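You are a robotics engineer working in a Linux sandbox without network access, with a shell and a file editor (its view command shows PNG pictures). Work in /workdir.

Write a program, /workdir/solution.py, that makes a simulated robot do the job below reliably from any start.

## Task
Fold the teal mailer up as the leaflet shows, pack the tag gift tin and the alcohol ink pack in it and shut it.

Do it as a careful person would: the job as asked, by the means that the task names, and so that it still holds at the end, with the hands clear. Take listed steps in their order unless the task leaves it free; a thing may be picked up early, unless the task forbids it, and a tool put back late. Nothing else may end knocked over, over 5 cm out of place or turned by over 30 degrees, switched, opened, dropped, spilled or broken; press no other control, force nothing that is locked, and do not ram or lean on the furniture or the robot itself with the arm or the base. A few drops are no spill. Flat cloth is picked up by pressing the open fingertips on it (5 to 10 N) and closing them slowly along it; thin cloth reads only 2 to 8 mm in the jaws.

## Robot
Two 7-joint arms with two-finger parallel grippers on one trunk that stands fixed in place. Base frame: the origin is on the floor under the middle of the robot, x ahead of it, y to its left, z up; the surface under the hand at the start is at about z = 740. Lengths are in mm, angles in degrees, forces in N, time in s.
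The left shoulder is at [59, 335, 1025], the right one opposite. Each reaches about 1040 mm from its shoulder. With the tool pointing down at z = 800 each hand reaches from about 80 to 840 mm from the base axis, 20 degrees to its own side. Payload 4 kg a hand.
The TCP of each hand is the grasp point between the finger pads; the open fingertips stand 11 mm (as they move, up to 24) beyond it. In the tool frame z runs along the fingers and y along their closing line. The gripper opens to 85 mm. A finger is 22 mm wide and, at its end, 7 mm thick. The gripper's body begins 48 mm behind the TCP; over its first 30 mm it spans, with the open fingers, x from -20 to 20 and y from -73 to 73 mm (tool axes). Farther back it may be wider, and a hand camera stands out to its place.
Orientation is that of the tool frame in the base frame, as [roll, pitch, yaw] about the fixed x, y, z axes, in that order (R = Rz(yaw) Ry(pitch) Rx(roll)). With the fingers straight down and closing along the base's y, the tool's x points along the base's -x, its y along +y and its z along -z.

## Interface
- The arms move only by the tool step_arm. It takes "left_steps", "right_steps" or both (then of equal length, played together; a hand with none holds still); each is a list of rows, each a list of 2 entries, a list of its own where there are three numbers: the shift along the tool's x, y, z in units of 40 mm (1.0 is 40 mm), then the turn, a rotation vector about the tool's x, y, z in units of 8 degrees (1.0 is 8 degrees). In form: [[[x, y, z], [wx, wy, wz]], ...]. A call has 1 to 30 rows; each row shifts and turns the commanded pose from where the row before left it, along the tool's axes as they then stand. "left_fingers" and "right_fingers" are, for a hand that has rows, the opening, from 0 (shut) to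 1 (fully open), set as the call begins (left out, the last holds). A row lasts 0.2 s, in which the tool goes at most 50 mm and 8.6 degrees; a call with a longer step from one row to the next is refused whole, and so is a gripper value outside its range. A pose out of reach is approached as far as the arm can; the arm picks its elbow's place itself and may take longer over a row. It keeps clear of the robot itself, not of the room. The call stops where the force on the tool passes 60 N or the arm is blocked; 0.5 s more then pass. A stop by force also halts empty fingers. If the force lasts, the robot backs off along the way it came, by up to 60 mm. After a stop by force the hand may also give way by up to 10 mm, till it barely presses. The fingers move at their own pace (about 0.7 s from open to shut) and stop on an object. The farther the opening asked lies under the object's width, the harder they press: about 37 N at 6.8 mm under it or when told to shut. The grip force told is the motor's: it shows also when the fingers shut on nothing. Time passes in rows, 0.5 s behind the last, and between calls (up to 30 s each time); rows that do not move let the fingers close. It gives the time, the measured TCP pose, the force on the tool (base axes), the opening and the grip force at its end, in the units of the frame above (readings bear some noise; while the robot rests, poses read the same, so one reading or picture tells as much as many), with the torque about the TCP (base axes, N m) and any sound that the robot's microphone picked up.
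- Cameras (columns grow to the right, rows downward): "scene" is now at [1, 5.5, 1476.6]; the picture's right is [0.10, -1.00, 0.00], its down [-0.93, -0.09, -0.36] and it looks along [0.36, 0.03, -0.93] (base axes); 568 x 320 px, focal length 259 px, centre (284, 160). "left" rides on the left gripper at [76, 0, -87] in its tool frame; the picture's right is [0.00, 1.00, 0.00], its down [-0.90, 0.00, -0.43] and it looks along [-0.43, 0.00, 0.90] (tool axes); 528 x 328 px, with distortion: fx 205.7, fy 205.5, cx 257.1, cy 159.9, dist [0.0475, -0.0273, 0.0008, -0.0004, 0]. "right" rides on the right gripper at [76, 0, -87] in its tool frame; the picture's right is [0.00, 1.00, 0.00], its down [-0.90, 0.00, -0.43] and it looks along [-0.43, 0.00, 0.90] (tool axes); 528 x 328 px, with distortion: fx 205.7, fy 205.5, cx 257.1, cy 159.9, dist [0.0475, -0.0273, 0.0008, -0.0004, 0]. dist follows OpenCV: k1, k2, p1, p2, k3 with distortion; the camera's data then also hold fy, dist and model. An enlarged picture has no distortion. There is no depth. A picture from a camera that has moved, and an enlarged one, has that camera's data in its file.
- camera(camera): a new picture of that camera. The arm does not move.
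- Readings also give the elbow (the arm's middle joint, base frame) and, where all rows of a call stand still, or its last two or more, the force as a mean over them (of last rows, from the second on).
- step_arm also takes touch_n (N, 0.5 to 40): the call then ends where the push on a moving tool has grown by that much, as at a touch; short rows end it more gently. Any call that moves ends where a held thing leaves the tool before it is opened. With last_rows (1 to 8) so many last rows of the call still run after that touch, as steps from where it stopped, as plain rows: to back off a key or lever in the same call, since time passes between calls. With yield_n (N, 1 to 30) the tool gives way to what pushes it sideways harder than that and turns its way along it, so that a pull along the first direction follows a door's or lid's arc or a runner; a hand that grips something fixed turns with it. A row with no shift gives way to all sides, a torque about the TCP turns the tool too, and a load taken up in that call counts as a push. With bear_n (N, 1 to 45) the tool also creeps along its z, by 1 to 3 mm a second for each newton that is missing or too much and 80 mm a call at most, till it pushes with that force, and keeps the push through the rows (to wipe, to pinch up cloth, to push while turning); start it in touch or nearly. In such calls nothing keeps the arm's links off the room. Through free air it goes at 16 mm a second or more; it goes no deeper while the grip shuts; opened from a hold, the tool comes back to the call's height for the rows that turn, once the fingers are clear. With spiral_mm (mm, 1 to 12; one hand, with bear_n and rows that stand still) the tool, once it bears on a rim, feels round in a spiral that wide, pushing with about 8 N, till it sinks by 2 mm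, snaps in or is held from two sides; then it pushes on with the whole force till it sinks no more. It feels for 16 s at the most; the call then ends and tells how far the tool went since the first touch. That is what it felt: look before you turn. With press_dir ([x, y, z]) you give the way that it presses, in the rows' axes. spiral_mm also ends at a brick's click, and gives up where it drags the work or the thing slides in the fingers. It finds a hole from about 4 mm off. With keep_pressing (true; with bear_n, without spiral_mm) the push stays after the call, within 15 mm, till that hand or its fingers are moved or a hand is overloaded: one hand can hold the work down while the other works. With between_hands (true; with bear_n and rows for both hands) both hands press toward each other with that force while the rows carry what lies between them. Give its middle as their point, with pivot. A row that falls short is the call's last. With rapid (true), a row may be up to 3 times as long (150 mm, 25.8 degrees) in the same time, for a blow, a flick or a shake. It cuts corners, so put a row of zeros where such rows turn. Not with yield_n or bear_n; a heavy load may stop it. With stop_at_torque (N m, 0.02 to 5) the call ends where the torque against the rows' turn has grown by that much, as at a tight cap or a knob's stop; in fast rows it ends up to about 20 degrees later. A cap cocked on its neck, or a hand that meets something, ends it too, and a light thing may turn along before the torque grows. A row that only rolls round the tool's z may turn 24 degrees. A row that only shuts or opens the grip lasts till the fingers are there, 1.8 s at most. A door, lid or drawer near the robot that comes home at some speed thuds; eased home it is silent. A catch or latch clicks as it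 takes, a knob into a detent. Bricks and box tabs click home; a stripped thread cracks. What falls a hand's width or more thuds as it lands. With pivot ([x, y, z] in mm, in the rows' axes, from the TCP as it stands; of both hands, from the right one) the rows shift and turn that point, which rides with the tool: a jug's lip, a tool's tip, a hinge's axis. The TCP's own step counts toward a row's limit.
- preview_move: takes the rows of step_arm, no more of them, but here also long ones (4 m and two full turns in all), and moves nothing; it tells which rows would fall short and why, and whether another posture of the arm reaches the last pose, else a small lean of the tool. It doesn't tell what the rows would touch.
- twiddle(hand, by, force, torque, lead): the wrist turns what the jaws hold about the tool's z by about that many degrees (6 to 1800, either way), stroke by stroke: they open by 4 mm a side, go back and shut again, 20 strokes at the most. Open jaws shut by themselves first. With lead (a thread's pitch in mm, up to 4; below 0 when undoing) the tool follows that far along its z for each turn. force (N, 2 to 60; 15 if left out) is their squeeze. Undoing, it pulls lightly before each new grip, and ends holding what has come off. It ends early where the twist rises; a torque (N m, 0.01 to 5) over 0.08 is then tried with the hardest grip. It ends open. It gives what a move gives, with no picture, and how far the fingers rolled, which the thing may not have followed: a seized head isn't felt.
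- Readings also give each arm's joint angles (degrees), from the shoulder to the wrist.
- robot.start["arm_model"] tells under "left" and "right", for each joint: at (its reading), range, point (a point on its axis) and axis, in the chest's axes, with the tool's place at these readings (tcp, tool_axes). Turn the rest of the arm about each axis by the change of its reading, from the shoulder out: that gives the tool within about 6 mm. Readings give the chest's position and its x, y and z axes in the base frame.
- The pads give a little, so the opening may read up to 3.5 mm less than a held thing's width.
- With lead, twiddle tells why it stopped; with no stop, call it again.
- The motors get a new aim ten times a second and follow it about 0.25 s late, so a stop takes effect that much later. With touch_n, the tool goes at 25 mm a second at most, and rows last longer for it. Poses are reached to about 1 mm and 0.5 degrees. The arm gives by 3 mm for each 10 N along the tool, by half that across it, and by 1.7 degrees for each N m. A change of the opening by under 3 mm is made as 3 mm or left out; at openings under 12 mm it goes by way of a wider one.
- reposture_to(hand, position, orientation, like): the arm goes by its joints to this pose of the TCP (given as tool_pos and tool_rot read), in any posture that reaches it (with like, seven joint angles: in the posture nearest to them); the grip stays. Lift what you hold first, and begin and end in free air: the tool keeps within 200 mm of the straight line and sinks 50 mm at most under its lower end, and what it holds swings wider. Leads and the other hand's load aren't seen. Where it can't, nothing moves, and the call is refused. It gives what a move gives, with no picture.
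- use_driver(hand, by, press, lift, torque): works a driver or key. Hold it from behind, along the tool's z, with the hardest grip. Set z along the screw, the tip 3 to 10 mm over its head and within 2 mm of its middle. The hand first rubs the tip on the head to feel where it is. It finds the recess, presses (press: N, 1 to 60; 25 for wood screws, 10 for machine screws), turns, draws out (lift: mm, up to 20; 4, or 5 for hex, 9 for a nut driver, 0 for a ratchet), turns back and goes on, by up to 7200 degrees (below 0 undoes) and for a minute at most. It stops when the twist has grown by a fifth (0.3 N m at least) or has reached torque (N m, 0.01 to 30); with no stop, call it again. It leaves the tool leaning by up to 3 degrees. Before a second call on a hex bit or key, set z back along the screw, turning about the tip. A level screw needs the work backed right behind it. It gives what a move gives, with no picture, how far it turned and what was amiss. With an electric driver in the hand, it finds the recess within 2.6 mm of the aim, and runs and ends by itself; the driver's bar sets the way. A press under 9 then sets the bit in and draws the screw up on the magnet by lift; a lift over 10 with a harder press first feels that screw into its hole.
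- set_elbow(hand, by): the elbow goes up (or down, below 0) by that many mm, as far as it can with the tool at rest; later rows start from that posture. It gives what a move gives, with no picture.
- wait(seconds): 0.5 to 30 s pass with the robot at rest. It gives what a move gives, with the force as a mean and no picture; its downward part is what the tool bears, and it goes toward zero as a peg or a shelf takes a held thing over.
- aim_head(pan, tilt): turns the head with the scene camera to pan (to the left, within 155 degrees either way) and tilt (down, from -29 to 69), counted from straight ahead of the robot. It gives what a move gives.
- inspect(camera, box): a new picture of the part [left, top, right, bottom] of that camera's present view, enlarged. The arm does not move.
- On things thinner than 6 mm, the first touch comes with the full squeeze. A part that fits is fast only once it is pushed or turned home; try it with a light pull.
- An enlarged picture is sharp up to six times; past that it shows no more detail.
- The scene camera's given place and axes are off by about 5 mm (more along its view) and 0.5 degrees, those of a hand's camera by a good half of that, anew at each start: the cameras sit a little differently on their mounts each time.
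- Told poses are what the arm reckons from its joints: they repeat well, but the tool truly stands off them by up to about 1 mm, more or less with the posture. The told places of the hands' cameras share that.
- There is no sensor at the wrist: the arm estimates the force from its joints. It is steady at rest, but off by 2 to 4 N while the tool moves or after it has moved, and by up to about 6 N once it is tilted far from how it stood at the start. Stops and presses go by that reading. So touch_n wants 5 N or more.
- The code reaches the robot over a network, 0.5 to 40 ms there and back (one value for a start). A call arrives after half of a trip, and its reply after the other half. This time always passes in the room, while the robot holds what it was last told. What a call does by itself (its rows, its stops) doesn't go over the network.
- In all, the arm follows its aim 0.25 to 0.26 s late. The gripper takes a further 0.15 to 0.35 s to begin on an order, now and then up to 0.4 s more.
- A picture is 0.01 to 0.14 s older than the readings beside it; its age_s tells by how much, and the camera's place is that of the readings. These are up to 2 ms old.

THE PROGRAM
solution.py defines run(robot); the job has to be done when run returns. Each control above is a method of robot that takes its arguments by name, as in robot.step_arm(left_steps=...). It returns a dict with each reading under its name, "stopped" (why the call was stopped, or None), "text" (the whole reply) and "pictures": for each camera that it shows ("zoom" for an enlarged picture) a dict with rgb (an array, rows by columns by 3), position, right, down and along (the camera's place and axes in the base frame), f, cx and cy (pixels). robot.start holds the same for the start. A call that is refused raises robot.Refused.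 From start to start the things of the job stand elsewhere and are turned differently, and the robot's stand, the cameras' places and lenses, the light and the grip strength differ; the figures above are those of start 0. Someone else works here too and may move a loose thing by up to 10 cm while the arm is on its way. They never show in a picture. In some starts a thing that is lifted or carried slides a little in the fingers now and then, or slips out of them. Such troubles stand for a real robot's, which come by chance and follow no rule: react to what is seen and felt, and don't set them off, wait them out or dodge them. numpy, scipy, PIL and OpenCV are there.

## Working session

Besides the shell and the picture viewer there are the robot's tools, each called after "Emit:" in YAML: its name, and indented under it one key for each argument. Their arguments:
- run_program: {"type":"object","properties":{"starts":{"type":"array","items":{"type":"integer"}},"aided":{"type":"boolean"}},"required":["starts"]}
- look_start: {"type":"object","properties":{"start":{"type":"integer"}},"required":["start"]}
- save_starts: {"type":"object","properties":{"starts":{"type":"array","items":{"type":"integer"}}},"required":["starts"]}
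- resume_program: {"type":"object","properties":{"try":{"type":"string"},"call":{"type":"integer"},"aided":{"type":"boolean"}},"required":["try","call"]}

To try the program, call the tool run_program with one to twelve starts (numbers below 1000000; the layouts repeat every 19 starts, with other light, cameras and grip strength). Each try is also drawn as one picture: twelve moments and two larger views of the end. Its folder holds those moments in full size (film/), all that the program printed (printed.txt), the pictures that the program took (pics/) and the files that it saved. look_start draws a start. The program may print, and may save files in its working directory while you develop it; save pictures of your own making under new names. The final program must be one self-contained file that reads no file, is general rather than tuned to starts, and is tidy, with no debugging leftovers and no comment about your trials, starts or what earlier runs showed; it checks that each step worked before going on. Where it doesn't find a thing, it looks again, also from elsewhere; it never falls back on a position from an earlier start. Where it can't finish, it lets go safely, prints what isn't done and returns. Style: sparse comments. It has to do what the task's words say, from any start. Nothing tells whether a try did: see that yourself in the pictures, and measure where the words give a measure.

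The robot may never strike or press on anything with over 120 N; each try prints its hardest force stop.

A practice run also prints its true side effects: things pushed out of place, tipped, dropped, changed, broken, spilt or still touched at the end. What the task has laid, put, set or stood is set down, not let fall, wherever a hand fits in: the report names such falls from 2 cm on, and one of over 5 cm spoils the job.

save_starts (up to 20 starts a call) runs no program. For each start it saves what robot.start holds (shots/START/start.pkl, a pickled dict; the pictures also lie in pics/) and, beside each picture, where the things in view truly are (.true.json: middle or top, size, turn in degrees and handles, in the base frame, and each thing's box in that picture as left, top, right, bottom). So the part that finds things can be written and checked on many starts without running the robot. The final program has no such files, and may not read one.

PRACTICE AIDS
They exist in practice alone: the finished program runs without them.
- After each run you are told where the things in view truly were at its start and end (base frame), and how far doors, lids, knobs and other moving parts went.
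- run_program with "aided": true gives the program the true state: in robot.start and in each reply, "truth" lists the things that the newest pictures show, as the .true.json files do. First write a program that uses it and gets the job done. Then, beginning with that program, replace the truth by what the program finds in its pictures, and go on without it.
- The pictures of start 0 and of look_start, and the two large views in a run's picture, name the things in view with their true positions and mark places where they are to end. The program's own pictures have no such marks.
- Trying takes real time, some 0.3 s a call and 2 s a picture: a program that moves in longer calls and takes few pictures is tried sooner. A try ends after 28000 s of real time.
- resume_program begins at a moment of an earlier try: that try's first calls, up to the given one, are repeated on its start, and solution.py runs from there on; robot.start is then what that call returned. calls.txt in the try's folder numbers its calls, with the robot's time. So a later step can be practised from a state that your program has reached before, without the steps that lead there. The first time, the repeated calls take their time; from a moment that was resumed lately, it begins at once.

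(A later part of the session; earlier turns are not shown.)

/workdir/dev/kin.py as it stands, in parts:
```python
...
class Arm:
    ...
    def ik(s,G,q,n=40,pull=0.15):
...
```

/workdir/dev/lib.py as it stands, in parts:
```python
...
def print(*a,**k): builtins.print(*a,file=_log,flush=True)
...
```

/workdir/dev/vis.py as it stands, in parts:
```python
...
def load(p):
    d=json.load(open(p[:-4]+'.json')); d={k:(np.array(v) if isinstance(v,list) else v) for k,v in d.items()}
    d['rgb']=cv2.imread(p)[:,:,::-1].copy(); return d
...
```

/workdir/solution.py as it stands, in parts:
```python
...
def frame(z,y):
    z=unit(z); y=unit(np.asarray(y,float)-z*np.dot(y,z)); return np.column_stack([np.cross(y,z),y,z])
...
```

```bash
cd /workdir; cat > dev/geo.py <<'E'
import numpy as np, cv2, pickle, sys
sys.path.insert(0,'/workdir/dev')
from scipy.spatial import cKDTree
from scipy.spatial.transform import Rotation as Rot
from kin import Arm
np.set_printoptions(precision=0,suppress=True,linewidth=200)
A=lambda *a: np.array(a,float)
def unit(v): v=np.asarray(v,float); return v/np.linalg.norm(v)
def rot(axis,deg): return Rot.from_rotvec(unit(axis)*np.radians(deg)).as_matrix()
X,Y,Z=np.eye(3)
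def T(R=np.eye(3),p=(0,0,0)):
    M=np.eye(4); M[:3,:3]=R; M[:3,3]=p; return M
def tool(cam,du=0,dv=0):
    "cam: azimuth of the hand camera (0=+u, -90=front); du,dv: lean of the top"
    return Rot.from_rotvec(np.radians([-dv,du,0])).as_matrix()@rot(Z,cam)@np.diag([1.,-1,-1])
def at(R,p,off=(0,0,24.2)): return T(R,np.asarray(p,float)-R@np.asarray(off,float))
def box(x0,x1,y0,y1,z0,z1,s=4):
    g=[np.linspace(a,b,max(2,int(abs(b-a)/s)+1)) for a,b in((x0,x1),(y0,y1),(z0,z1))]
    P=np.stack(np.meshgrid(*g,indexing='ij'),-1); m=np.zeros(P.shape[:3],bool)
    m[[0,-1]]=1;m[:,[0,-1]]=1;m[:,:,[0,-1]]=1; return P[m]
def cyl(r,z0,z1):
    a,z=np.meshgrid(np.linspace(0,6.28,50),np.arange(z0,z1,5)); return np.stack([r*np.cos(a),r*np.sin(a),z],-1).reshape(-1,3)
def hand(w=0):
    f=w/85; tip=24.2-13.2*f**2.5; o=w/2; P=[]
    for s in (1,-1):
        P+=[box(-11,11,s*o,s*(o+7),tip-6,tip),box(-11,11,s*o,s*(o+12),tip-37,tip-6)]
        for z in np.arange(-85,tip-29,4):
            y=np.interp(z,[-85,-65,-50,-25,-15,-5],[42,62,55,38,25,12])*(1-f)+f*np.interp(z,[-85,-65,-48,-35,-20],[42,66,74,70,55])
            x=13 if z>-30 else 19.5
            P.append(box(-x,x,s*(0 if z<-48 else o*(z+48)/(tip+19)),s*y,z,z+.1))
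    P+=[cyl(38,-140,-85),cyl(46,-300,-140),box(65,98,-14,14,-115,-83),box(37,70,-10,10,-120,-105),box(37,78,-50,50,-170,-138)]
    return np.vstack(P)
def hinge(p,ax,a): return T(rot(ax,a),p)@T(p=-np.asarray(p,float))
def panels(fw=0,bw=0,lid=0,tuck=0,fe=(0,0),be=(0,0),wing=(0,0),ow=(0,0),top=(0,0),iw=(0,0)):
    h=1.35; R=lambda a,b,c,d:[(a,c),(b,c),(b,d),(a,d)]
    F=hinge((0,-56.5,h),-X,fw);B=hinge((0,56.5,h),X,bw);L=B@hinge((0,125.4,h),X,lid);K=L@hinge((0,235.2,h),X,tuck)
    o={'base':(np.eye(4),R(-93.3,93.3,-56.5,56.5)),'fw':(F,R(-89.8,89.8,-125,-56.5)),'bw':(B,R(-89.8,89.8,56.5,125.4)),'lid':(L,R(-82,82,125.4,235.2)),'tuck':(K,R(-77,77,235.2,297))}
    for i,s in enumerate((-1,1)):
        n='LR'[i]; m=lambda q,t=1:[(s*u,t*v) for u,v in q]; ear=[(89.8,59),(141,60),(141,108),(117,121),(89.8,122.5)]
        O=hinge((s*93.3,0,h),-s*Y,ow[i]);W=O@hinge((s*162.4,0,h),-s*Y,top[i]);I=W@hinge((s*169.1,0,h),-s*Y,iw[i])
        o.update({n+'fe':(F@hinge((s*89.8,0,h),-s*Y,fe[i]),m(ear,-1)),n+'be':(B@hinge((s*89.8,0,h),-s*Y,be[i]),m(ear)),
          n+'wing':(L@hinge((s*82,0,h),-s*Y,wing[i]),m([(82,127),(100,131),(120,146),(141,172),(141,206),(82,226)])),
          n+'ow':(O,m(R(93.3,162.4,-57.5,57.5))),n+'top':(W,m(R(162.4,169.1,-55,55))),n+'iw':(I,m(R(169.1,236,-53,53)))})
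    return o
def pdist(P,M,poly):
    Q=(P-M[:3,3])@M[:3,:3]; a=np.array(poly,float); b=np.roll(a,-1,0); e=b-a
    d=Q[:,None,:2]-a; t=np.clip((d*e).sum(-1)/(e*e).sum(-1),0,1); r=np.linalg.norm(d-t[...,None]*e,axis=-1).min(1)
    c=e[:,0]*d[...,1]-e[:,1]*d[...,0]; r[(c>=0).all(1)|(c<=0).all(1)]=0
    return np.hypot(r,np.maximum(abs(Q[:,2]-1.35)-1.35,0))
S=pickle.load(open('/workdir/shots/10/start.pkl','rb')); ARM={h:Arm(S,h) for h in('left','right')}
def check(tag,left=None,right=None,lw=0,rw=0,xc=400,yc=0,skip=18,q=None,**ang):
    M=T(rot(Z,-90),[xc,yc,740]); out=[tag]; PP=[]; pn=panels(**ang)
    for h,G,w in(('left',left,lw),('right',right,rw)):
        if G is None: continue
        Hn=hand(w); P=Hn@G[:3,:3].T+G[:3,3]; Pb=P[Hn[:,2]<Hn[:,2].max()-skip]
        d=sorted((pdist(Pb,*v).min(),k) for k,v in pn.items())[:2]
        a=ARM[h]; best=None
        for j7 in(-120,0,120):
            q0=a.at.copy(); q0[6]=j7; r=a.ik(M@G,q0)
            if best is None or r[1]+abs(r[0][6])*.01<best[1]+abs(best[0][6])*.01: best=r
        J=(best[2]-M[:3,3])@M[:3,:3]; seg=np.vstack([np.linspace(J[i],J[i+1],12) for i in(3,4,5)])
        PP.append((P,seg))
        out.append('| %s '%h[0]+' '.join('%s %.0f'%(k,v) for v,k in d)+' tbl %.0f ik %.0f j6 %.0f j7 %.0f wr%s'%(Pb[:,2].min(),best[1],best[0][5],best[0][6],best[2][5]))
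    if len(PP)==2:
        (P,s),(Q,t)=PP; out.append('| hh %.0f'%min(cKDTree(P).query(Q)[0].min(),cKDTree(P).query(t)[0].min()-48,cKDTree(Q).query(s)[0].min()-48,cKDTree(s).query(t)[0].min()-96))
    print(*out)
E
cat > /tmp/a.py <<'E'
from geo import *
def edge(h,d,L,a,lat): return np.asarray(h,float)+np.asarray(d)*L*np.cos(np.radians(a))+Z*L*np.sin(np.radians(a))+lat
for xc in (320,430):
  for cam in (-90,90):
    Hd=at(tool(cam,-25,15),(0,25,3))
    for a in(0,90,135):
        check('front %d cam%d a%d'%(xc,cam,a),Hd,at(tool(-90,12,0),edge((0,-56.5,0),-Y,66,a,X*30),(-11,0,24)),xc=xc,fw=a)
for cam in (-90,180,-135):
  Hd=at(tool(cam,-25,0),(-10,-10,3))
  check('back cam%d'%cam,Hd,at(tool(-90,0,0),(95,235,0)),fw=77)
E
cd dev; python3 /tmp/a.py 2>&1 || PYTHONPATH=/workdir/dev python3 /tmp/a.py
```

```text
Traceback (most recent call last):
  File "/tmp/a.py", line 1, in <module>
    from geo import *
ModuleNotFoundError: No module named 'geo'Traceback (most recent call last):
  File "/tmp/a.py", line 1, in <module>
    from geo import *
  File "/workdir/dev/geo.py", line 1, in <module>
    import numpy as np, cv2, pickle, sys
ModuleNotFoundError: No module named 'cv2'
```

```bash
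cd /workdir; echo "PP=$PYTHONPATH"; cat > dev/g <<'E'
#!/bin/bash
(echo "import sys; sys.path.insert(0,'/workdir/dev'); from geo import *"; cat) | python3 -
E
chmod +x dev/g; dev/g < /tmp/a.py
```

```text
front 320 cam-90 a0 | l base 9 bw 19 tbl 12 ik 0 j6 27 j7 126 wr[ 429.  140. 1034.] | r fw 13 Rfe 39 tbl 16 ik 0 j6 15 j7 13 wr[ 187.  -99. 1066.] | hh 81
front 320 cam-90 a90 | l base 9 bw 19 tbl 12 ik 0 j6 27 j7 126 wr[ 429.  140. 1034.] | r fw 12 Rfe 40 tbl 82 ik 0 j6 28 j7 74 wr[ 253.  -99. 1132.] | hh 36
front 320 cam-90 a135 | l base 9 bw 19 tbl 12 ik 0 j6 27 j7 126 wr[ 429.  140. 1034.] | r fw 12 Rfe 39 tbl 63 ik 0 j6 29 j7 80 wr[ 299.  -99. 1113.] | hh 29
front 320 cam90 a0 | l base 9 bw 19 tbl 12 ik 0 j6 25 j7 -11 wr[ 429.  139. 1034.] | r fw 13 Rfe 39 tbl 16 ik 0 j6 15 j7 13 wr[ 187.  -99. 1066.] | hh 128
front 320 cam90 a90 | l base 9 bw 19 tbl 12 ik 0 j6 25 j7 -11 wr[ 429.  139. 1034.] | r fw 12 Rfe 40 tbl 82 ik 0 j6 28 j7 74 wr[ 253.  -99. 1132.] | hh 78
front 320 cam90 a135 | l base 9 bw 19 tbl 12 ik 0 j6 25 j7 -11 wr[ 429.  139. 1034.] | r fw 12 Rfe 39 tbl 63 ik 0 j6 29 j7 80 wr[ 299.  -99. 1113.] | hh 31
front 430 cam-90 a0 | l base 9 bw 19 tbl 12 ik 0 j6 43 j7 139 wr[ 539.  140. 1034.] | r fw 13 Rfe 39 tbl 16 ik 0 j6 21 j7 68 wr[ 297.  -99. 1066.] | hh 81
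front 430 cam-90 a90 | l base 9 bw 19 tbl 12 ik 0 j6 43 j7 139 wr[ 539.  140. 1034.] | r fw 12 Rfe 40 tbl 82 ik 0 j6 37 j7 96 wr[ 363.  -99. 1132.] | hh 36
front 430 cam-90 a135 | l base 9 bw 19 tbl 12 ik 0 j6 43 j7 139 wr[ 539.  140. 1034.] | r fw 12 Rfe 39 tbl 63 ik 0 j6 39 j7 102 wr[ 409.  -99. 1113.] | hh 29
front 430 cam90 a0 | l base 9 bw 19 tbl 12 ik 0 j6 48 j7 6 wr[ 539.  139. 1034.] | r fw 13 Rfe 39 tbl 16 ik 0 j6 21 j7 68 wr[ 297.  -99. 1066.] | hh 128
front 430 cam90 a90 | l base 9 bw 19 tbl 12 ik 0 j6 48 j7 6 wr[ 539.  139. 1034.] | r fw 12 Rfe 40 tbl 82 ik 0 j6 37 j7 96 wr[ 363.  -99. 1132.] | hh 78
front 430 cam90 a135 | l base 9 bw 19 tbl 12 ik 0 j6 48 j7 6 wr[ 539.  139. 1034.] | r fw 12 Rfe 39 tbl 63 ik 0 j6 39 j7 102 wr[ 409.  -99. 1113.] | hh 31
back cam-90 | l base 13 fw 26 tbl 15 ik 0 j6 11 j7 102 wr[ 390.  151. 1045.] | r Rwing 17 lid 17 tbl 19 ik 0 j6 67 j7 132 wr[ 635.  -95. 1074.] | hh 147
back cam180 | l fw 2 base 13 tbl 16 ik 0 j6 9 j7 -77 wr[ 390.  151. 1045.] | r Rwing 17 lid 17 tbl 19 ik 0 j6 67 j7 132 wr[ 635.  -95. 1074.] | hh 141
back cam-135 | l Lfe 6 base 11 tbl 14 ik 0 j6 12 j7 -107 wr[ 390.  151. 1045.] | r Rwing 17 lid 17 tbl 19 ik 0 j6 67 j7 132 wr[ 635.  -95. 1074.] | hh 161
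```

```bash
cd /workdir; cat > dev/core.py <<'E'
import cv2
import numpy as np
from scipy.spatial.transform import Rotation

TABLE = 740.0
TIP = 24.2
HANDS = ("left", "right")
X, Y, Z = np.eye(3)


def vec(*a):
    return np.array(a, float)


def sin(a):
    return np.sin(np.radians(a))


def cos(a):
    return np.cos(np.radians(a))


def spin(axis, a):
    return Rotation.from_rotvec(np.asarray(axis, float) * np.radians(a)).as_matrix()


def wrap(a, period=360):
    return (a + period / 2) % period - period / 2


def tool_axes(cam, lx, ly):
    """Fingers down, hand camera toward the azimuth cam, the hand's top leaning by (lx, ly) degrees."""
    return spin((-ly, lx, 0), 1) @ spin(Z, cam) @ np.diag([1.0, -1.0, -1.0])


def tip_length(opening):
    return TIP - 13.2 * (opening / 85) ** 2.5


class Frame:
    """A place on the table. A hand's pose is [x, y, z, cam, lx, ly] in the base frame."""

    def __init__(self, x, y, yaw):
        self.yaw, self.o, self.R = yaw, vec(x, y, TABLE), spin(Z, yaw)

    def world(self, p):
        return np.asarray(p, float) @ self.R.T + self.o

    def local(self, p):
        return (np.asarray(p, float) - self.o) @ self.R

    def pose(self, p, cam, lean=(0, 0), point=(0, 0, TIP)):
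        tcp = np.asarray(p, float) - tool_axes(cam, *lean) @ point
        return np.r_[self.world(tcp), cam + self.yaw, self.R[:2, :2] @ lean]


class Arms:
    def __init__(self, robot):
        self.robot, self.last = robot, robot.start
        self.aim = {"left": vec(0, 0, 0, -180, 0, 0), "right": vec(0, 0, 0, -180, 0, 0)}
        for hand in HANDS:
            self.aim[hand] = self.measured(hand)

    def measured(self, hand):
        R = Rotation.from_euler("xyz", self.last[hand + "_tool_rot"], degrees=True).as_matrix()
        up = -R[:, 2]
        lean = up[:2] / max(np.hypot(*up[:2]), 1e-9) * np.degrees(np.arccos(min(up[2], 1)))
        x = tool_axes(0, *lean).T @ R[:, 0]
        cam, near = -np.degrees(np.arctan2(x[1], x[0])), self.aim[hand][3]
        return np.r_[self.last[hand + "_tool_pos"], near + wrap(cam - near), lean]

    def force(self, hand):
        return np.array(self.last[hand + "_ft_force"])

    def opening(self, hand):
        return self.last[hand + "_gripper_width"]

    def rows(self, hand, path):
        rows = []
        for a, b in zip([self.aim[hand], *path], path):
            Ra, Rb = tool_axes(*a[3:]), tool_axes(*b[3:])
            turn = np.degrees(Rotation.from_matrix(Ra.T @ Rb).as_rotvec())
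            rows.append([(Ra.T @ (b[:3] - a[:3]) / 40).tolist(), (turn / 8).tolist()])
        return rows

    def go(self, ways, grip=None, speed=35, rest=0, **options):
        """Moves the hands through their poses together, at speed mm a row. False if that was cut short."""
        grip = grip or {}
        ways = {h: np.vstack([self.aim[h], ways.get(h, self.aim[h])]) for h in {*ways, *grip}}
        n = max(map(len, ways.values()))
        ways = {h: np.vstack([w, *[w[-1]] * (n - len(w))]) for h, w in ways.items()}
        paths = {h: [] for h in ways}
        for i in range(n - 1):
            steps = [w[i + 1] - w[i] for w in ways.values()]
            k = max(max(np.linalg.norm(d[:3]) / speed, np.linalg.norm(d[3:]) / 7.5) for d in steps)
            for h, w in ways.items():
                paths[h] += list(np.linspace(w[i], w[i + 1], int(np.ceil(max(k, 0.5))) + 1)[1:])
        paths = {h: p + [p[-1]] * rest for h, p in paths.items()}
        for i in range(0, max(map(len, paths.values())), 30):
            call = {h + "_steps": self.rows(h, p[i:i + 30]) for h, p in paths.items()}
            call.update({h + "_fingers": float(np.clip(w / 85, 0, 1)) for h, w in grip.items()})
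            self.last = self.robot.step_arm(**call, **options)
            trace(self.last)
            if self.last["stopped"] or "out of reach" in self.last["text"]:
                for h in paths:
                    self.aim[h] = self.measured(h)
                return False
            for h, p in paths.items():
                self.aim[h] = p[i:i + 30][-1]
        return True
E
cat > dev/dbg.py <<'E'


import builtins, pickle
np.set_printoptions(precision=1, suppress=True, linewidth=200)
_log=open('log.txt','w'); NCALL=[0]
def log(*a): builtins.print(*a,file=_log,flush=True)
def trace(r):
    for l in r['text'].split('\n'):
        if not any(l.startswith(k) for k in ('clock','left_','right_','left joints','right joints','chest','head','truth','stops so far')): log('  TEXT t=%.1f'%r['clock'],l[:200])
def truth(r): return {t['name']:t for t in r.get('truth',[])} if not isinstance(r.get('truth'),dict) else {t['name']:t for t in r['truth']['things']}
def short(n): return ''.join(w[0] for w in n.split()[2:]).upper() if n not in('teal mailer lid',) else 'LID'
def tframe(t): m=t['teal mailer']; return Frame(m['centre'][0],m['centre'][1],m['yaw'])
def show(a,F,tag,hs=HANDS):
    log(tag,'t=%.1f'%a.last['clock'],*['| %s e%s F%s w%.1f j%.0f,%.0f'%(h[0],(a.measured(h)-a.aim[h])[:3]@F.R,a.force(h)@F.R,a.opening(h),*a.last[h+'_joint angles'][5:]) for h in hs])
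def angles(a,F,tag,cams=('right',),hs=()):
    t={}
    for c in cams: t.update(truth(a.robot.camera(camera=c)))
    s=' '.join('%s=%.0f'%(short(n),x['now']) for n,x in sorted(t.items()) if 'now' in x and abs(x['now'])>1.5)
    if 'teal mailer' in t:
        m=t['teal mailer']; s+=' M%s y%d t%d'%(F.local(m['centre']),m['yaw'],m['tilt'])
    log(' >>',tag,'t=%.1f'%a.last['clock'],s,*['| %s e%s F%s'%(h[0],(a.measured(h)-a.aim[h])[:3]@F.R,a.force(h)@F.R) for h in hs]); return {short(n):x['now'] for n,x in t.items() if 'now' in x}
E
cat > dev/e5.py <<'E'

def lowest(cam,lean):
    R=tool_axes(cam,*lean); return vec(-11*np.clip(R[2,0]*30,-1,1),-7*np.clip(R[2,1]*30,-1,1),TIP)
def hold(a,F,h,uv,cam,lean,depth=9):
    pt=lowest(cam,lean); d=tool_axes(0,*(np.array(lean)/2))[:,2]; p=vec(*uv,2.7)
    a.go({h:[F.pose(p-110*d,cam,lean,pt),F.pose(p-8*d,cam,lean,pt)]},{h:0})
    a.go({h:F.pose(p+depth*d,cam,lean,pt)},speed=5,rest=1)
def arc(H,d,L,ang,cam,lean,over=0,push=0,face=(-11,0)):
    rad=d*cos(ang)+Z*sin(ang); nrm=Z*cos(ang)-d*sin(ang)
    E=H+(L-push)*rad-1.35*nrm; ln=d[:2]*lean
    return (E+over*tool_axes(cam,*ln)[:,2] if ang+lean<90 else E-over*rad),cam,ln,(*face,TIP)
def run(robot):
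    a=Arms(robot); F=tframe(truth(robot.camera(camera='scene')))
    a.go({'right':F.pose((60,-140,120),-90),'left':F.pose((-40,50,150),-90,(-25,15))},{'left':0,'right':0})
    hold(a,F,'left',(5,25),-90,(-25,15)); show(a,F,'hold')
    H=vec(25,-56.5,1.35); d=-Y; L=68.5
    for push in (3,5,7):
        a.go({'right':[F.pose(H+d*(L+6)+Z*30,-90,point=(-11,0,TIP)),F.pose(H+d*(L+6)+Z*5,-90,point=(-11,0,TIP))]},speed=20)
        a.go({'right':F.pose(H+d*(L+6)-Z*4,-90,point=(-11,0,TIP))},speed=3,rest=1); show(a,F,'table',['right'])
        dz=a.measured('right')[2]-TIP-TABLE+0.3; log('dz',dz)
        A=lambda ang,p: F.pose(*arc(H+Z*dz,d,L,ang,-90,0,0,p))
        a.go({'right':[A(0,-6),A(0,push)]},speed=4,rest=1); angles(a,F,'push%d'%push,hs=['right'])
        for a0,a1 in ((0,20),(20,45)):
            a.go({'right':[A(x,push) for x in np.linspace(a0,a1,5)[1:]]},speed=10); t=angles(a,F,'up%d'%a1,hs=['right'])
        a.go({'right':A(45,-12)},speed=10); t=angles(a,F,'free',hs=['right'])
        if t.get('FW',0)>8: break
    else: return
    B=lambda ang: F.pose(*arc(H,d,L,ang,-90,np.interp(ang,[0,10,40,80],[12,12,20,0]),12))
    a.go({'right':[B(16)+np.r_[F.R@(d*15+Z*30),0,0,0],B(16)+np.r_[F.R@d*15,0,0,0],B(16)]},speed=15)
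    cur=16
    for top,wait in ((40,0),(90,0),(130,0),(130,15),(130,0),(140,0),(150,0)):
        a.go({'right':[B(x) for x in np.linspace(cur,top,9)[1:]]},speed=20,rest=1)
        if wait: robot.wait(seconds=wait)
        angles(a,F,'at%d'%top,hs=['right']); cur=top
        if top>100:
            cur=55; a.go({'right':[B(x) for x in np.linspace(top,cur,9)[1:]]},speed=20,rest=1); angles(a,F,'  back')
E
cat > dev/mk <<'E'
#!/bin/bash
cd /workdir/dev; cat core.py dbg.py "$@" > ../solution.py
E
chmod +x dev/mk; dev/mk e5.py
```

```text
(no output)
```

Emit:
run_program:
  starts: [10]
  aided: true

```text
start 10: the program ran to its end; ended at 30 s after 34 calls; force stops 0; side effects: order mailer is still touched; picture: runs/015_start10/film.png
truly, at the start (base frame, mm): teal mailer middle [390.0, 22.0, 741.0], turned -80.0 degrees; tag gift tin middle [386.0, 327.0, 748.0], turned -40.0 degrees; teal mailer inside top [393.0, 23.0, 743.0], turned -80.0 degrees; alcohol ink pack middle [401.0, -374.0, 754.0], turned -28.0 degrees; teal mailer left back ear middle [458.0, 151.0, 741.0], turned to 0.0 degrees (shut 90.0, open 0.0); teal mailer left lid wing middle [549.0, 159.0, 741.0], turned to 0.0 degrees (shut 90.0, open 0.0); teal mailer left inner wall middle [355.0, 222.0, 741.0], turned to 0.0 degrees (shut 90.0, open 0.0); teal mailer left wall top middle [361.0, 186.0, 741.0], turned to 0.0 degrees (shut 90.0, open 0.0); teal mailer left outer wall middle [368.0, 148.0, 741.0], turned to -0.0 degrees (shut 90.0, open 0.0); teal mailer right inner wall middle [424.0, -178.0, 741.0], turned to 0.0 degrees (shut 90.0, open 0.0); teal mailer right wall top middle [418.0, -141.0, 741.0], turned to 0.0 degrees (shut 90.0, open 0.0); teal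 mailer right back ear middle [498.0, -76.0, 741.0], turned to 0.0 degrees (shut 90.0, open 0.0); teal mailer back wall middle [479.0, 38.0, 741.0], turned to -0.0 degrees (shut 90.0, open 0.0); teal mailer lid middle [567.0, 53.0, 741.0], turned to -0.0 degrees (shut 90.0, open 0.0); teal mailer right outer wall middle [411.0, -104.0, 741.0], turned to -0.0 degrees (shut 90.0, open 0.0); teal mailer right lid wing middle [586.0, -53.0, 741.0], turned to 0.0 degrees (shut 90.0, open 0.0)
truly, at the end (base frame, mm): teal mailer middle [393.0, 21.0, 741.0], turned -79.0 degrees; tag gift tin middle [386.0, 327.0, 748.0], turned -40.0 degrees; teal mailer inside top [397.0, 22.0, 743.0], turned -79.0 degrees; alcohol ink pack middle [401.0, -374.0, 754.0], turned -28.0 degrees; teal mailer back wall middle [483.0, 38.0, 741.0], turned to 0.0 degrees (shut 90.0, open 0.0); teal mailer front wall middle [304.0, 4.0, 742.0], turned to 0.1 degrees (shut 90.0, open 0.0); teal mailer right front ear middle [326.0, -109.0, 742.0], turned to 0.0 degrees (shut 90.0, open 0.0); teal mailer right outer wall middle [417.0, -105.0, 741.0], turned to 0.0 degrees (shut 90.0, open 0.0); teal mailer left outer wall middle [370.0, 147.0, 742.0], turned to 0.2 degrees (shut 90.0, open 0.0); teal mailer right back ear middle [503.0, -76.0, 742.0], turned to 0.0 degrees (shut 90.0, open 0.0); teal mailer left back ear middle [460.0, 150.0, 742.0], turned to 0.0 degrees (shut 90.0, open 0.0); teal mailer left front ear middle [284.0, 118.0, 742.0], turned to 0.0 degrees (shut 90.0, open 0.0); teal mailer lid middle [571.0, 54.0, 742.0], turned to -0.0 degrees (shut 90.0, open 0.0); teal mailer right wall top middle [424.0, -142.0, 742.0], turned to 0.0 degrees (shut 90.0, open 0.0); teal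 mailer left wall top middle [363.0, 184.0, 742.0], turned to -0.0 degrees (shut 90.0, open 0.0); teal mailer right lid wing middle [590.0, -52.0, 742.0], turned to 0.0 degrees (shut 90.0, open 0.0)
truly, parts that move: teal mailer left back ear turns from 90 (shut) to 0 (open) degrees: 0 at the start, 0 to 0 on the way, 0 at the end; teal mailer left lid wing turns from 90 (shut) to 0 (open) degrees: 0 at the start, 0 to 0 on the way, 0 at the end; teal mailer left inner wall turns from 90 (shut) to 0 (open) degrees: 0 at the start, 0 to 0 on the way, 0 at the end; teal mailer left wall top turns from 90 (shut) to 0 (open) degrees: 0 at the start, 0 to 0 on the way, -0 at the end; teal mailer left outer wall turns from 90 (shut) to 0 (open) degrees: -0 at the start, -0 to 0.2 on the way, 0.2 at the end; teal mailer right inner wall turns from 90 (shut) to 0 (open) degrees: 0 at the start, 0 to 0 on the way, 0 at the end; teal mailer right wall top turns from 90 (shut) to 0 (open) degrees: 0 at the start, 0 to 0 on the way, 0 at the end; teal mailer right back ear turns from 90 (shut) to 0 (open) degrees: 0 at the start, 0 to 0 on the way, 0 at the end
```

```bash
cd /workdir; dev/lg
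```

```text
hold t=5.9 | l e[-1. 0.9 5.7] F[-4.8 -0.5 11.2] w0.0 j25,155 | r e[0.1 -0.8 0.3] F[-0.2 0.5 -0.1] w0.0 j47,107
table t=9.1 | r e[-0.5 -0.6 2.2] F[0.4 -1. 5.7] w0.0 j30,87
dz -0.10000000000009096
 >> push3 t=10.6 M[0. 0. 1.] y-80 t0 | r e[0.3 -2.1 -0.3] F[0.7 -4.9 0.7]
 >> up20 t=11.9 M[1.2 0.8 1. ] y-80 t0 | r e[-0. -0.2 0.6] F[-0.4 -0. -0.2]
 >> up45 t=13.3 M[1.2 0.8 1. ] y-80 t0 | r e[0. -0.7 0.3] F[0.4 0. -0.9]
 >> free t=14.2 M[1.2 0.8 1. ] y-80 t0 | r e[-0.3 -0. 0.4] F[0.5 -1.5 -0.3]
table t=16.8 | r e[0.1 0.2 2.2] F[1.3 0.7 5.2] w0.0 j30,87
dz -0.2
 >> push5 t=18.4 M[1.3 1.8 1. ] y-80 t0 | r e[0.7 -3.1 -0.1] F[0.8 -7.8 1.9]
 >> up20 t=19.7 M[1.3 1.8 1. ] y-80 t0 | r e[0. 0.1 0. ] F[0.9 0. -0.5]
 >> up45 t=21.0 M[1.3 1.8 1. ] y-80 t0 | r e[-0.1 0. 0.3] F[-0.6 -0.9 -0.7]
 >> free t=21.9 M[1.3 1.8 1. ] y-80 t0 | r e[-0.3 -0. -0.3] F[-0.4 -0.5 -0.1]
table t=24.6 | r e[-0.3 -0. 2.4] F[2.3 -2.1 7.4] w0.0 j30,87
dz -6.822320486321587e-14
 >> push7 t=26.3 M[1.3 1.8 1. ] y-80 t0 | r e[-0.4 -4.1 -0.1] F[1. -6.1 0.9]
 >> up20 t=27.6 M[1.5 2.8 1. ] y-79 t0 | r e[-0.2 0.5 0.3] F[0.5 0.1 0.2]
 >> up45 t=29.0 M[1.5 2.8 1. ] y-79 t0 | r e[0.2 -0.1 -0.1] F[0.5 -1. -1.2]
 >> free t=29.9 M[1.5 2.8 1. ] y-79 t0 | r e[0.6 0.2 -0.5] F[0.2 1.1 -0.7]
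```

```bash
cd /workdir; cat > dev/e5.py <<'E'

def lowest(cam,lean):
    R=tool_axes(cam,*lean); return vec(-11*np.clip(R[2,0]*30,-1,1),-7*np.clip(R[2,1]*30,-1,1),TIP)
def hold(a,F,h,uv,cam,lean,force=25):
    pt=lowest(cam,lean); d=tool_axes(0,*(np.array(lean)/2))[:,2]; p=vec(*uv,2.7)
    a.go({h:[F.pose(p-110*d,cam,lean,pt),F.pose(p-8*d,cam,lean,pt)]},{h:0})
    a.go({h:F.pose(p+force/3*d,cam,lean,pt)},speed=5)
    a.go({h:a.aim[h]},rest=5,bear_n=force,keep_pressing=True,press_dir=(tool_axes(cam,*lean).T@d).tolist())
def arc(H,d,L,ang,cam,lean,over=0,push=0,face=(-11,0)):
    rad=d*cos(ang)+Z*sin(ang); nrm=Z*cos(ang)-d*sin(ang)
    E=H+(L-push)*rad-1.35*nrm; ln=d[:2]*lean
    return (E+over*tool_axes(cam,*ln)[:,2] if ang+lean<90 else E-over*rad),cam,ln,(*face,TIP)
def run(robot):
    a=Arms(robot); F=tframe(truth(robot.camera(camera='scene')))
    a.go({'right':F.pose((60,-140,120),-90),'left':F.pose((-40,50,150),-90,(-15,10))},{'left':0,'right':0})
    hold(a,F,'left',(10,25),-90,(-15,10),32); show(a,F,'hold')
    H=vec(25,-56.5,1.35); d=-Y; L=68.5
    for cam,face,push in ((-90,(-11,0),6),(-90,(-11,0),9),(-180,(0,7),6),(-180,(0,7),9)):
        pt=(*face,TIP)
        a.go({'right':[F.pose(H+d*(L+6)+Z*30,cam,point=pt),F.pose(H+d*(L+6)+Z*5,cam,point=pt)]},speed=20)
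        a.go({'right':F.pose(H+d*(L+6)-Z*4,cam,point=pt)},speed=3,rest=1)
        dz=a.measured('right')[2]-TIP-TABLE+0.3; log('dz',dz)
        A=lambda ang,p: F.pose(*arc(H+Z*dz,d,L,ang,cam,0,0,p,face))
        a.go({'right':[A(0,-6),A(0,push)]},speed=4,rest=1); angles(a,F,'push%d'%push,hs=HANDS)
        a0=0
        for a1 in (2,4,7,11,16,25,40):
            a.go({'right':[A(x,push) for x in np.linspace(a0,a1,3)[1:]]},speed=10); t=angles(a,F,'up%d'%a1,hs=['right']); a0=a1
            if a1>4 and t.get('FW',0)<a1/3: break
        a.go({'right':A(a1,-12)},speed=10); t=angles(a,F,'free',hs=['right'])
        if t.get('FW',0)>8: break
E
dev/mk e5.py
```

```text
(no output)
```

Emit:
run_program:
  starts: [10]
  aided: true

```text
start 10: the program ran to its end; ended at 47 s after 63 calls; force stops 0; side effects: order mailer is still touched; picture: runs/016_start10/film.png
truly, at the start (base frame, mm): teal mailer middle [390.0, 22.0, 741.0], turned -80.0 degrees; tag gift tin middle [386.0, 327.0, 748.0], turned -40.0 degrees; teal mailer inside top [393.0, 23.0, 743.0], turned -80.0 degrees; alcohol ink pack middle [401.0, -374.0, 754.0], turned -28.0 degrees; teal mailer left back ear middle [458.0, 151.0, 741.0], turned to 0.0 degrees (shut 90.0, open 0.0); teal mailer left lid wing middle [549.0, 159.0, 741.0], turned to 0.0 degrees (shut 90.0, open 0.0); teal mailer left inner wall middle [355.0, 222.0, 741.0], turned to 0.0 degrees (shut 90.0, open 0.0); teal mailer left wall top middle [361.0, 186.0, 741.0], turned to 0.0 degrees (shut 90.0, open 0.0); teal mailer left outer wall middle [368.0, 148.0, 741.0], turned to -0.0 degrees (shut 90.0, open 0.0); teal mailer right inner wall middle [424.0, -178.0, 741.0], turned to 0.0 degrees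 (shut 90.0, open 0.0); teal mailer right wall top middle [418.0, -141.0, 741.0], turned to 0.0 degrees (shut 90.0, open 0.0); teal mailer right back ear middle [498.0, -76.0, 741.0], turned to 0.0 degrees (shut 90.0, open 0.0); teal mailer back wall middle [479.0, 38.0, 741.0], turned to -0.0 degrees (shut 90.0, open 0.0); teal mailer lid middle [567.0, 53.0, 741.0], turned to -0.0 degrees (shut 90.0, open 0.0); teal mailer right outer wall middle [411.0, -104.0, 741.0], turned to -0.0 degrees (shut 90.0, open 0.0); teal mailer right lid wing middle [586.0, -53.0, 741.0], turned to 0.0 degrees (shut 90.0, open 0.0)
truly, at the end (base frame, mm): teal mailer middle [393.0, 20.0, 741.0], turned -80.0 degrees; tag gift tin middle [386.0, 327.0, 748.0], turned -40.0 degrees; teal mailer inside top [397.0, 21.0, 743.0], turned -80.0 degrees; alcohol ink pack middle [401.0, -374.0, 754.0], turned -28.0 degrees; teal mailer front wall middle [303.0, 4.0, 741.0], turned to -0.0 degrees (shut 90.0, open 0.0); teal mailer back wall middle [482.0, 36.0, 742.0], turned to 0.1 degrees (shut 90.0, open 0.0); teal mailer right front ear middle [324.0, -109.0, 742.0], turned to 0.0 degrees (shut 90.0, open 0.0); teal mailer right outer wall middle [415.0, -106.0, 742.0], turned to 0.1 degrees (shut 90.0, open 0.0); teal mailer right back ear middle [501.0, -78.0, 742.0], turned to 0.0 degrees (shut 90.0, open 0.0); teal mailer left outer wall middle [371.0, 146.0, 742.0], turned to 0.0 degrees (shut 90.0, open 0.0); teal mailer left back ear middle [461.0, 149.0, 742.0], turned to 0.1 degrees (shut 90.0, open 0.0); teal mailer left front ear middle [284.0, 118.0, 742.0], turned to 0.0 degrees (shut 90.0, open 0.0); teal mailer right wall top middle [421.0, -143.0, 742.0], turned to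 -0.0 degrees (shut 90.0, open 0.0); teal mailer lid middle [570.0, 51.0, 742.0], turned to -0.1 degrees (shut 90.0, open 0.0); teal mailer left wall top middle [364.0, 184.0, 742.0], turned to -0.0 degrees (shut 90.0, open 0.0); teal mailer right lid wing middle [589.0, -55.0, 742.0], turned to 0.0 degrees (shut 90.0, open 0.0)
truly, parts that move: teal mailer left back ear turns from 90 (shut) to 0 (open) degrees: 0 at the start, 0 to 0.1 on the way, 0.1 at the end; teal mailer left lid wing turns from 90 (shut) to 0 (open) degrees: 0 at the start, 0 to 0 on the way, 0 at the end; teal mailer left inner wall turns from 90 (shut) to 0 (open) degrees: 0 at the start, 0 to 0 on the way, 0 at the end; teal mailer left wall top turns from 90 (shut) to 0 (open) degrees: 0 at the start, 0 to 0 on the way, -0 at the end; teal mailer left outer wall turns from 90 (shut) to 0 (open) degrees: -0 at the start, -0 to 0.1 on the way, 0 at the end; teal mailer right inner wall turns from 90 (shut) to 0 (open) degrees: 0 at the start, 0 to 0 on the way, 0 at the end; teal mailer right wall top turns from 90 (shut) to 0 (open) degrees: 0 at the start, 0 to 0 on the way, -0 at the end; teal mailer right back ear turns from 90 (shut) to 0 (open) degrees: 0 at the start, 0 to 0 on the way, 0 at the end
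```

```bash
cd /workdir; dev/lg
```

```text
hold t=7.1 | l e[-0.7 0.9 7.8] F[-9.5 -3.3 32.2] w0.0 j27,137 | r e[-0.6 -0.6 0. ] F[0.3 -0.6 -0.6] w0.0 j48,108
dz 0.09999999999995451
 >> push6 t=12.0 M[0. 0. 1.] y-80 t0 | l e[0.1 1.6 7.9] F[-8.3 -2.5 31.3] | r e[0.6 -4.9 -0.2] F[0.3 -9.1 2.4]
 >> up2 t=13.0 M[0. 0. 1.] y-80 t0 | r e[0.6 -4.8 -1. ] F[-0. -8.3 -0.1]
 >> up4 t=13.9 FW=3 M[0. 0. 1.] y-80 t0 | r e[0.6 -4.8 -1.3] F[0.3 -7.5 -0.5]
 >> up7 t=14.8 FW=5 M[0. 0. 1.] y-80 t0 | r e[0.7 -4.9 -1.3] F[0.2 -7.4 -1. ]
 >> up11 t=15.8 FW=8 M[1.2 0.8 1. ] y-80 t0 | r e[0.5 -4.9 -2.1] F[-0.5 -6.9 -1.3]
 >> up16 t=16.7 M[1.2 0.8 1. ] y-80 t0 | r e[-0.1 -1.1 0. ] F[-0.1 -0.6 -0.3]
 >> free t=17.6 M[1.2 0.8 1. ] y-80 t0 | r e[0.4 -0.4 0.8] F[-0. 0.5 -0.3]
dz 0.09999999999995451
 >> push9 t=21.8 M[1.2 0.8 1. ] y-80 t0 | l e[0.5 2.2 7.7] F[-7.1 -1.6 30. ] | r e[0.3 -6.8 0.5] F[1.7 -11.3 2.5]
 >> up2 t=22.7 M[1.3 1.8 1. ] y-80 t0 | r e[0.4 -6.3 -0.7] F[0.6 -10.6 -1. ]
 >> up4 t=23.7 FW=2 M[1.3 1.8 1. ] y-80 t0 | r e[0.7 -6.4 -1.2] F[1.6 -9. -0.3]
 >> up7 t=24.6 FW=5 M[1.3 1.8 1. ] y-80 t0 | r e[0.9 -6.3 -1. ] F[1.6 -7.5 -0.6]
 >> up11 t=25.5 FW=8 M[1.3 1.8 1. ] y-80 t0 | r e[0.9 -6.3 -1.1] F[1.2 -6.6 -2.6]
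 >> up16 t=26.5 FW=12 M[1.3 1.8 1. ] y-80 t0 | r e[0.8 -6.7 -2.2] F[2.9 -8.6 -1.6]
 >> up25 t=27.4 M[1.3 1.8 1. ] y-80 t0 | r e[-0.1 -1.1 0.7] F[-0.1 0.3 -0.9]
 >> free t=28.5 M[1.3 1.8 1. ] y-80 t0 | r e[-0.1 -0.2 0.7] F[0.4 0. 0.2]
dz 0.19999999999997725
 >> push6 t=34.9 M[2.5 2.6 1. ] y-80 t0 | l e[1.8 3.3 7.5] F[-7.3 -1.3 31.9] | r e[-0.1 -1.5 1.8] F[0.8 -2.8 3.9]
 >> up2 t=35.8 M[2.5 2.6 1. ] y-80 t0 | r e[-0.3 -0.6 1.1] F[0.4 -1.3 0.2]
 >> up4 t=36.8 M[2.5 2.6 1. ] y-80 t0 | r e[-0.3 -0.3 1.7] F[0.7 -0.3 -0.5]
 >> up7 t=37.7 M[2.5 2.6 1. ] y-80 t0 | r e[0.1 -0.3 0.9] F[0.8 -1.5 -0.9]
 >> free t=38.6 M[2.5 2.6 1. ] y-80 t0 | r e[-0.1 -0.5 1.3] F[-0.3 0.7 -1.6]
dz 0.09999999999995451
 >> push9 t=43.0 M[2.5 2.6 1. ] y-80 t0 | l e[1.9 3.5 7.8] F[-7. -1.2 31.6] | r e[-0.3 -1. 2.6] F[-2. -2.2 3.3]
 >> up2 t=43.9 M[2.5 2.6 1. ] y-80 t0 | r e[-0.1 -0.1 0.6] F[-1.2 -0.8 -0.9]
 >> up4 t=44.8 M[2.5 2.6 1. ] y-80 t0 | r e[-0.5 0. 0.6] F[-1.3 0.3 -1.5]
 >> up7 t=45.8 M[2.5 2.6 1. ] y-80 t0 | r e[-0.3 -0.2 0.7] F[-0. -0.2 -0.4]
 >> free t=46.9 M[2.5 2.6 1. ] y-80 t0 | r e[0.3 -0.4 1.3] F[-0.7 0.3 0.7]
```

```bash
cd /workdir; python3 - <<'E'
s=open('dev/e5.py').read()
s=s[:s.index("def run")]+'''def run(robot):
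    a=Arms(robot); F=tframe(truth(robot.camera(camera='scene')))
    a.go({'right':F.pose((60,-140,120),-90),'left':F.pose((-40,50,150),-90,(-15,10))},{'left':0,'right':0})
    hold(a,F,'left',(10,25),-90,(-15,10),38); show(a,F,'hold')
    H=vec(25,-56.5,1.35); d=-Y; L=68.5; cam=-90; face=(-11,0)
    for push,n in ((9,3),(13,5),(13,3),(17,4)):
        pt=(*face,TIP)
        a.go({'right':[F.pose(H+d*(L+6)+Z*30,cam,point=pt),F.pose(H+d*(L+6)+Z*5,cam,point=pt)]},speed=20)
        a.go({'right':F.pose(H+d*(L+6)-Z*4,cam,point=pt)},speed=3,rest=1)
        dz=a.measured('right')[2]-TIP-TABLE; log('dz',dz)
        A=lambda ang,p: F.pose(*arc(H+Z*dz,d,L,ang,cam,0,0,p,face))
        a.go({'right':[A(0,-6),A(0,0),A(0,push/2),A(0,push),A(0,push)]+[A(x,push) for x in np.linspace(0,42,n+1)[1:]]},speed=40); angles(a,F,'push%d n%d'%(push,n),hs=HANDS)
        a.go({'right':A(42,-12)},speed=10); t=angles(a,F,'free',hs=['right'])
        if t.get('FW',0)>8: break
    else: return
    B=lambda ang: F.pose(*arc(H,d,L,ang,-90,np.interp(ang,[0,10,40,80],[12,12,20,0]),12))
    a.go({'right':[B(16)+np.r_[F.R@(d*15+Z*30),0,0,0],B(16)+np.r_[F.R@d*15,0,0,0],B(16)]},speed=15)
    cur=16
    for top,wait in ((40,0),(90,0),(130,0),(130,15),(130,0),(140,0),(150,0)):
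        a.go({'right':[B(x) for x in np.linspace(cur,top,9)[1:]]},speed=20,rest=1)
        if wait: robot.wait(seconds=wait)
        angles(a,F,'at%d'%top,hs=['right']); cur=top
        if top>100:
            cur=55; a.go({'right':[B(x) for x in np.linspace(top,cur,9)[1:]]},speed=20,rest=1); angles(a,F,'  back')
'''
open('dev/e5.py','w').write(s)
E
dev/mk e5.py
```

```text
(no output)
```

Emit:
run_program:
  starts: [10]
  aided: true

```text
start 10: the program ran to its end; ended at 32 s after 29 calls; force stops 1, the hardest at 60 N; side effects: order mailer is still touched; picture: runs/017_start10/film.png
truly, at the start (base frame, mm): teal mailer middle [390.0, 22.0, 741.0], turned -80.0 degrees; tag gift tin middle [386.0, 327.0, 748.0], turned -40.0 degrees; teal mailer inside top [393.0, 23.0, 743.0], turned -80.0 degrees; alcohol ink pack middle [401.0, -374.0, 754.0], turned -28.0 degrees; teal mailer left back ear middle [458.0, 151.0, 741.0], turned to 0.0 degrees (shut 90.0, open 0.0); teal mailer left lid wing middle [549.0, 159.0, 741.0], turned to 0.0 degrees (shut 90.0, open 0.0); teal mailer left inner wall middle [355.0, 222.0, 741.0], turned to 0.0 degrees (shut 90.0, open 0.0); teal mailer left wall top middle [361.0, 186.0, 741.0], turned to 0.0 degrees (shut 90.0, open 0.0); teal mailer left outer wall middle [368.0, 148.0, 741.0], turned to -0.0 degrees (shut 90.0, open 0.0); teal mailer right inner wall middle [424.0, -178.0, 741.0], turned to 0.0 degrees (shut 90.0, open 0.0); teal mailer right wall top middle [418.0, -141.0, 741.0], turned to 0.0 degrees (shut 90.0, open 0.0); teal mailer right back ear middle [498.0, -76.0, 741.0], turned to 0.0 degrees (shut 90.0, open 0.0); teal mailer back wall middle [479.0, 38.0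, 741.0], turned to -0.0 degrees (shut 90.0, open 0.0); teal mailer lid middle [567.0, 53.0, 741.0], turned to -0.0 degrees (shut 90.0, open 0.0); teal mailer right outer wall middle [411.0, -104.0, 741.0], turned to -0.0 degrees (shut 90.0, open 0.0); teal mailer right lid wing middle [586.0, -53.0, 741.0], turned to 0.0 degrees (shut 90.0, open 0.0)
truly, at the end (base frame, mm): teal mailer middle [405.0, 23.0, 741.0], turned -80.0 degrees; tag gift tin middle [386.0, 327.0, 748.0], turned -40.0 degrees; teal mailer inside top [409.0, 24.0, 743.0], turned -80.0 degrees; alcohol ink pack middle [401.0, -374.0, 754.0], turned -28.0 degrees; teal mailer back wall middle [494.0, 39.0, 741.0], turned to 0.0 degrees (shut 90.0, open 0.0); teal mailer front wall middle [315.0, 7.0, 742.0], turned to 1.1 degrees (shut 90.0, open 0.0); teal mailer right outer wall middle [428.0, -103.0, 741.0], turned to 0.0 degrees (shut 90.0, open 0.0); teal mailer right front ear middle [337.0, -106.0, 742.0], turned to 0.0 degrees (shut 90.0, open 0.0); teal mailer right back ear middle [513.0, -74.0, 742.0], turned to 0.0 degrees (shut 90.0, open 0.0); teal mailer left outer wall middle [382.0, 149.0, 741.0], turned to 0.0 degrees (shut 90.0, open 0.0); teal mailer left back ear middle [472.0, 152.0, 742.0], turned to 0.0 degrees (shut 90.0, open 0.0); teal mailer right wall top middle [434.0, -140.0, 742.0], turned to -0.0 degrees (shut 90.0, open 0.0); teal mailer left front ear middle [296.0, 120.0, 742.0], turned to 0.0 degrees (shut 90.0, open 0.0); teal mailer lid middle [582.0, 55.0, 741.0], turned to -0.0 degrees (shut 90.0, open 0.0); teal mailer left wall top middle [375.0, 186.0, 742.0], turned to 0.0 degrees (shut 90.0, open 0.0); teal mailer right inner wall middle [441.0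, -177.0, 742.0], turned to -0.0 degrees (shut 90.0, open 0.0)
truly, parts that move: teal mailer left back ear turns from 90 (shut) to 0 (open) degrees: 0 at the start, 0 to 0 on the way, 0 at the end; teal mailer left lid wing turns from 90 (shut) to 0 (open) degrees: 0 at the start, 0 to 0 on the way, 0 at the end; teal mailer left inner wall turns from 90 (shut) to 0 (open) degrees: 0 at the start, 0 to 0 on the way, 0 at the end; teal mailer left wall top turns from 90 (shut) to 0 (open) degrees: 0 at the start, 0 to 0 on the way, 0 at the end; teal mailer left outer wall turns from 90 (shut) to 0 (open) degrees: -0 at the start, -0 to -0 on the way, 0 at the end; teal mailer right inner wall turns from 90 (shut) to 0 (open) degrees: 0 at the start, 0 to 0 on the way, -0 at the end; teal mailer right wall top turns from 90 (shut) to 0 (open) degrees: 0 at the start, 0 to 0 on the way, -0 at the end; teal mailer right back ear turns from 90 (shut) to 0 (open) degrees: 0 at the start, 0 to 0 on the way, 0 at the end
```

```bash
cd /workdir; dev/lg
```

```text
hold t=7.4 | l e[-0.7 1.2 9.8] F[-12.5 -3.5 36.5] w0.0 j28,137 | r e[0. -1. 0.] F[-1.2 -0.6 -1.1] w0.0 j48,108
dz -0.40000000000009095
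 TEXT t=12.3 stopped in row 5 (left hand): the force on the tool passed its limit at 60 N (the readings are from after the stop); the commanded pose is now the measured one
 >> push9 n3 t=12.3 M[1.3 1.8 1. ] y-80 t0 | l e[-0.3 2.3 10.6] F[-0.9 -1.2 2. ] | r e[0. 0. 0.] F[-0.8 0. 0. ]
 >> free t=14.0 M[1.3 1.8 1. ] y-80 t0 | r e[0.5 -0.7 0.5] F[-0. -1.3 -0.5]
dz -0.3000000000000682
 >> push13 n5 t=19.1 M[0.9 11. 1. ] y-80 t0 | l e[0.5 2.9 10.8] F[0.9 0.4 2. ] | r e[0. -0.6 0.3] F[0.3 -0.1 -0.1]
 >> free t=20.3 M[0.9 11. 1. ] y-80 t0 | r e[0.9 -1.1 0.3] F[0.7 0.6 0.5]
dz -0.3000000000000682
 >> push13 n3 t=25.0 M[2.1 11.8 1. ] y-80 t0 | l e[0.4 2.6 10.7] F[0.7 -0.3 2.1] | r e[0.6 -0.1 0.3] F[-0.5 1.4 0.1]
 >> free t=26.2 M[2.1 11.8 1. ] y-80 t0 | r e[0.9 -0.9 0.7] F[0.4 0.2 -0.7]
dz -0.40000000000009095
 >> push17 n4 t=31.1 M[1.6 14.9 1. ] y-80 t0 | l e[0.3 3. 10.7] F[0.4 0.1 2.3] | r e[0.5 -0.9 0.2] F[-0. -0.8 -0.4]
 >> free t=32.3 M[1.6 14.9 1. ] y-80 t0 | r e[0.5 -1.4 0.3] F[0.5 0. -0.3]
```

```bash
cd /workdir; sed -i "s/hold(a,F,'left',(10,25),-90,(-15,10),38)/hold(a,F,'left',(10,25),-90,(-12,0),27)/; s/((9,3),(13,5),(13,3),(17,4))/((10,3),(13,5),(13,3),(16,4))/" dev/e5.py; dev/mk e5.py
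```

```text
(no output)
```

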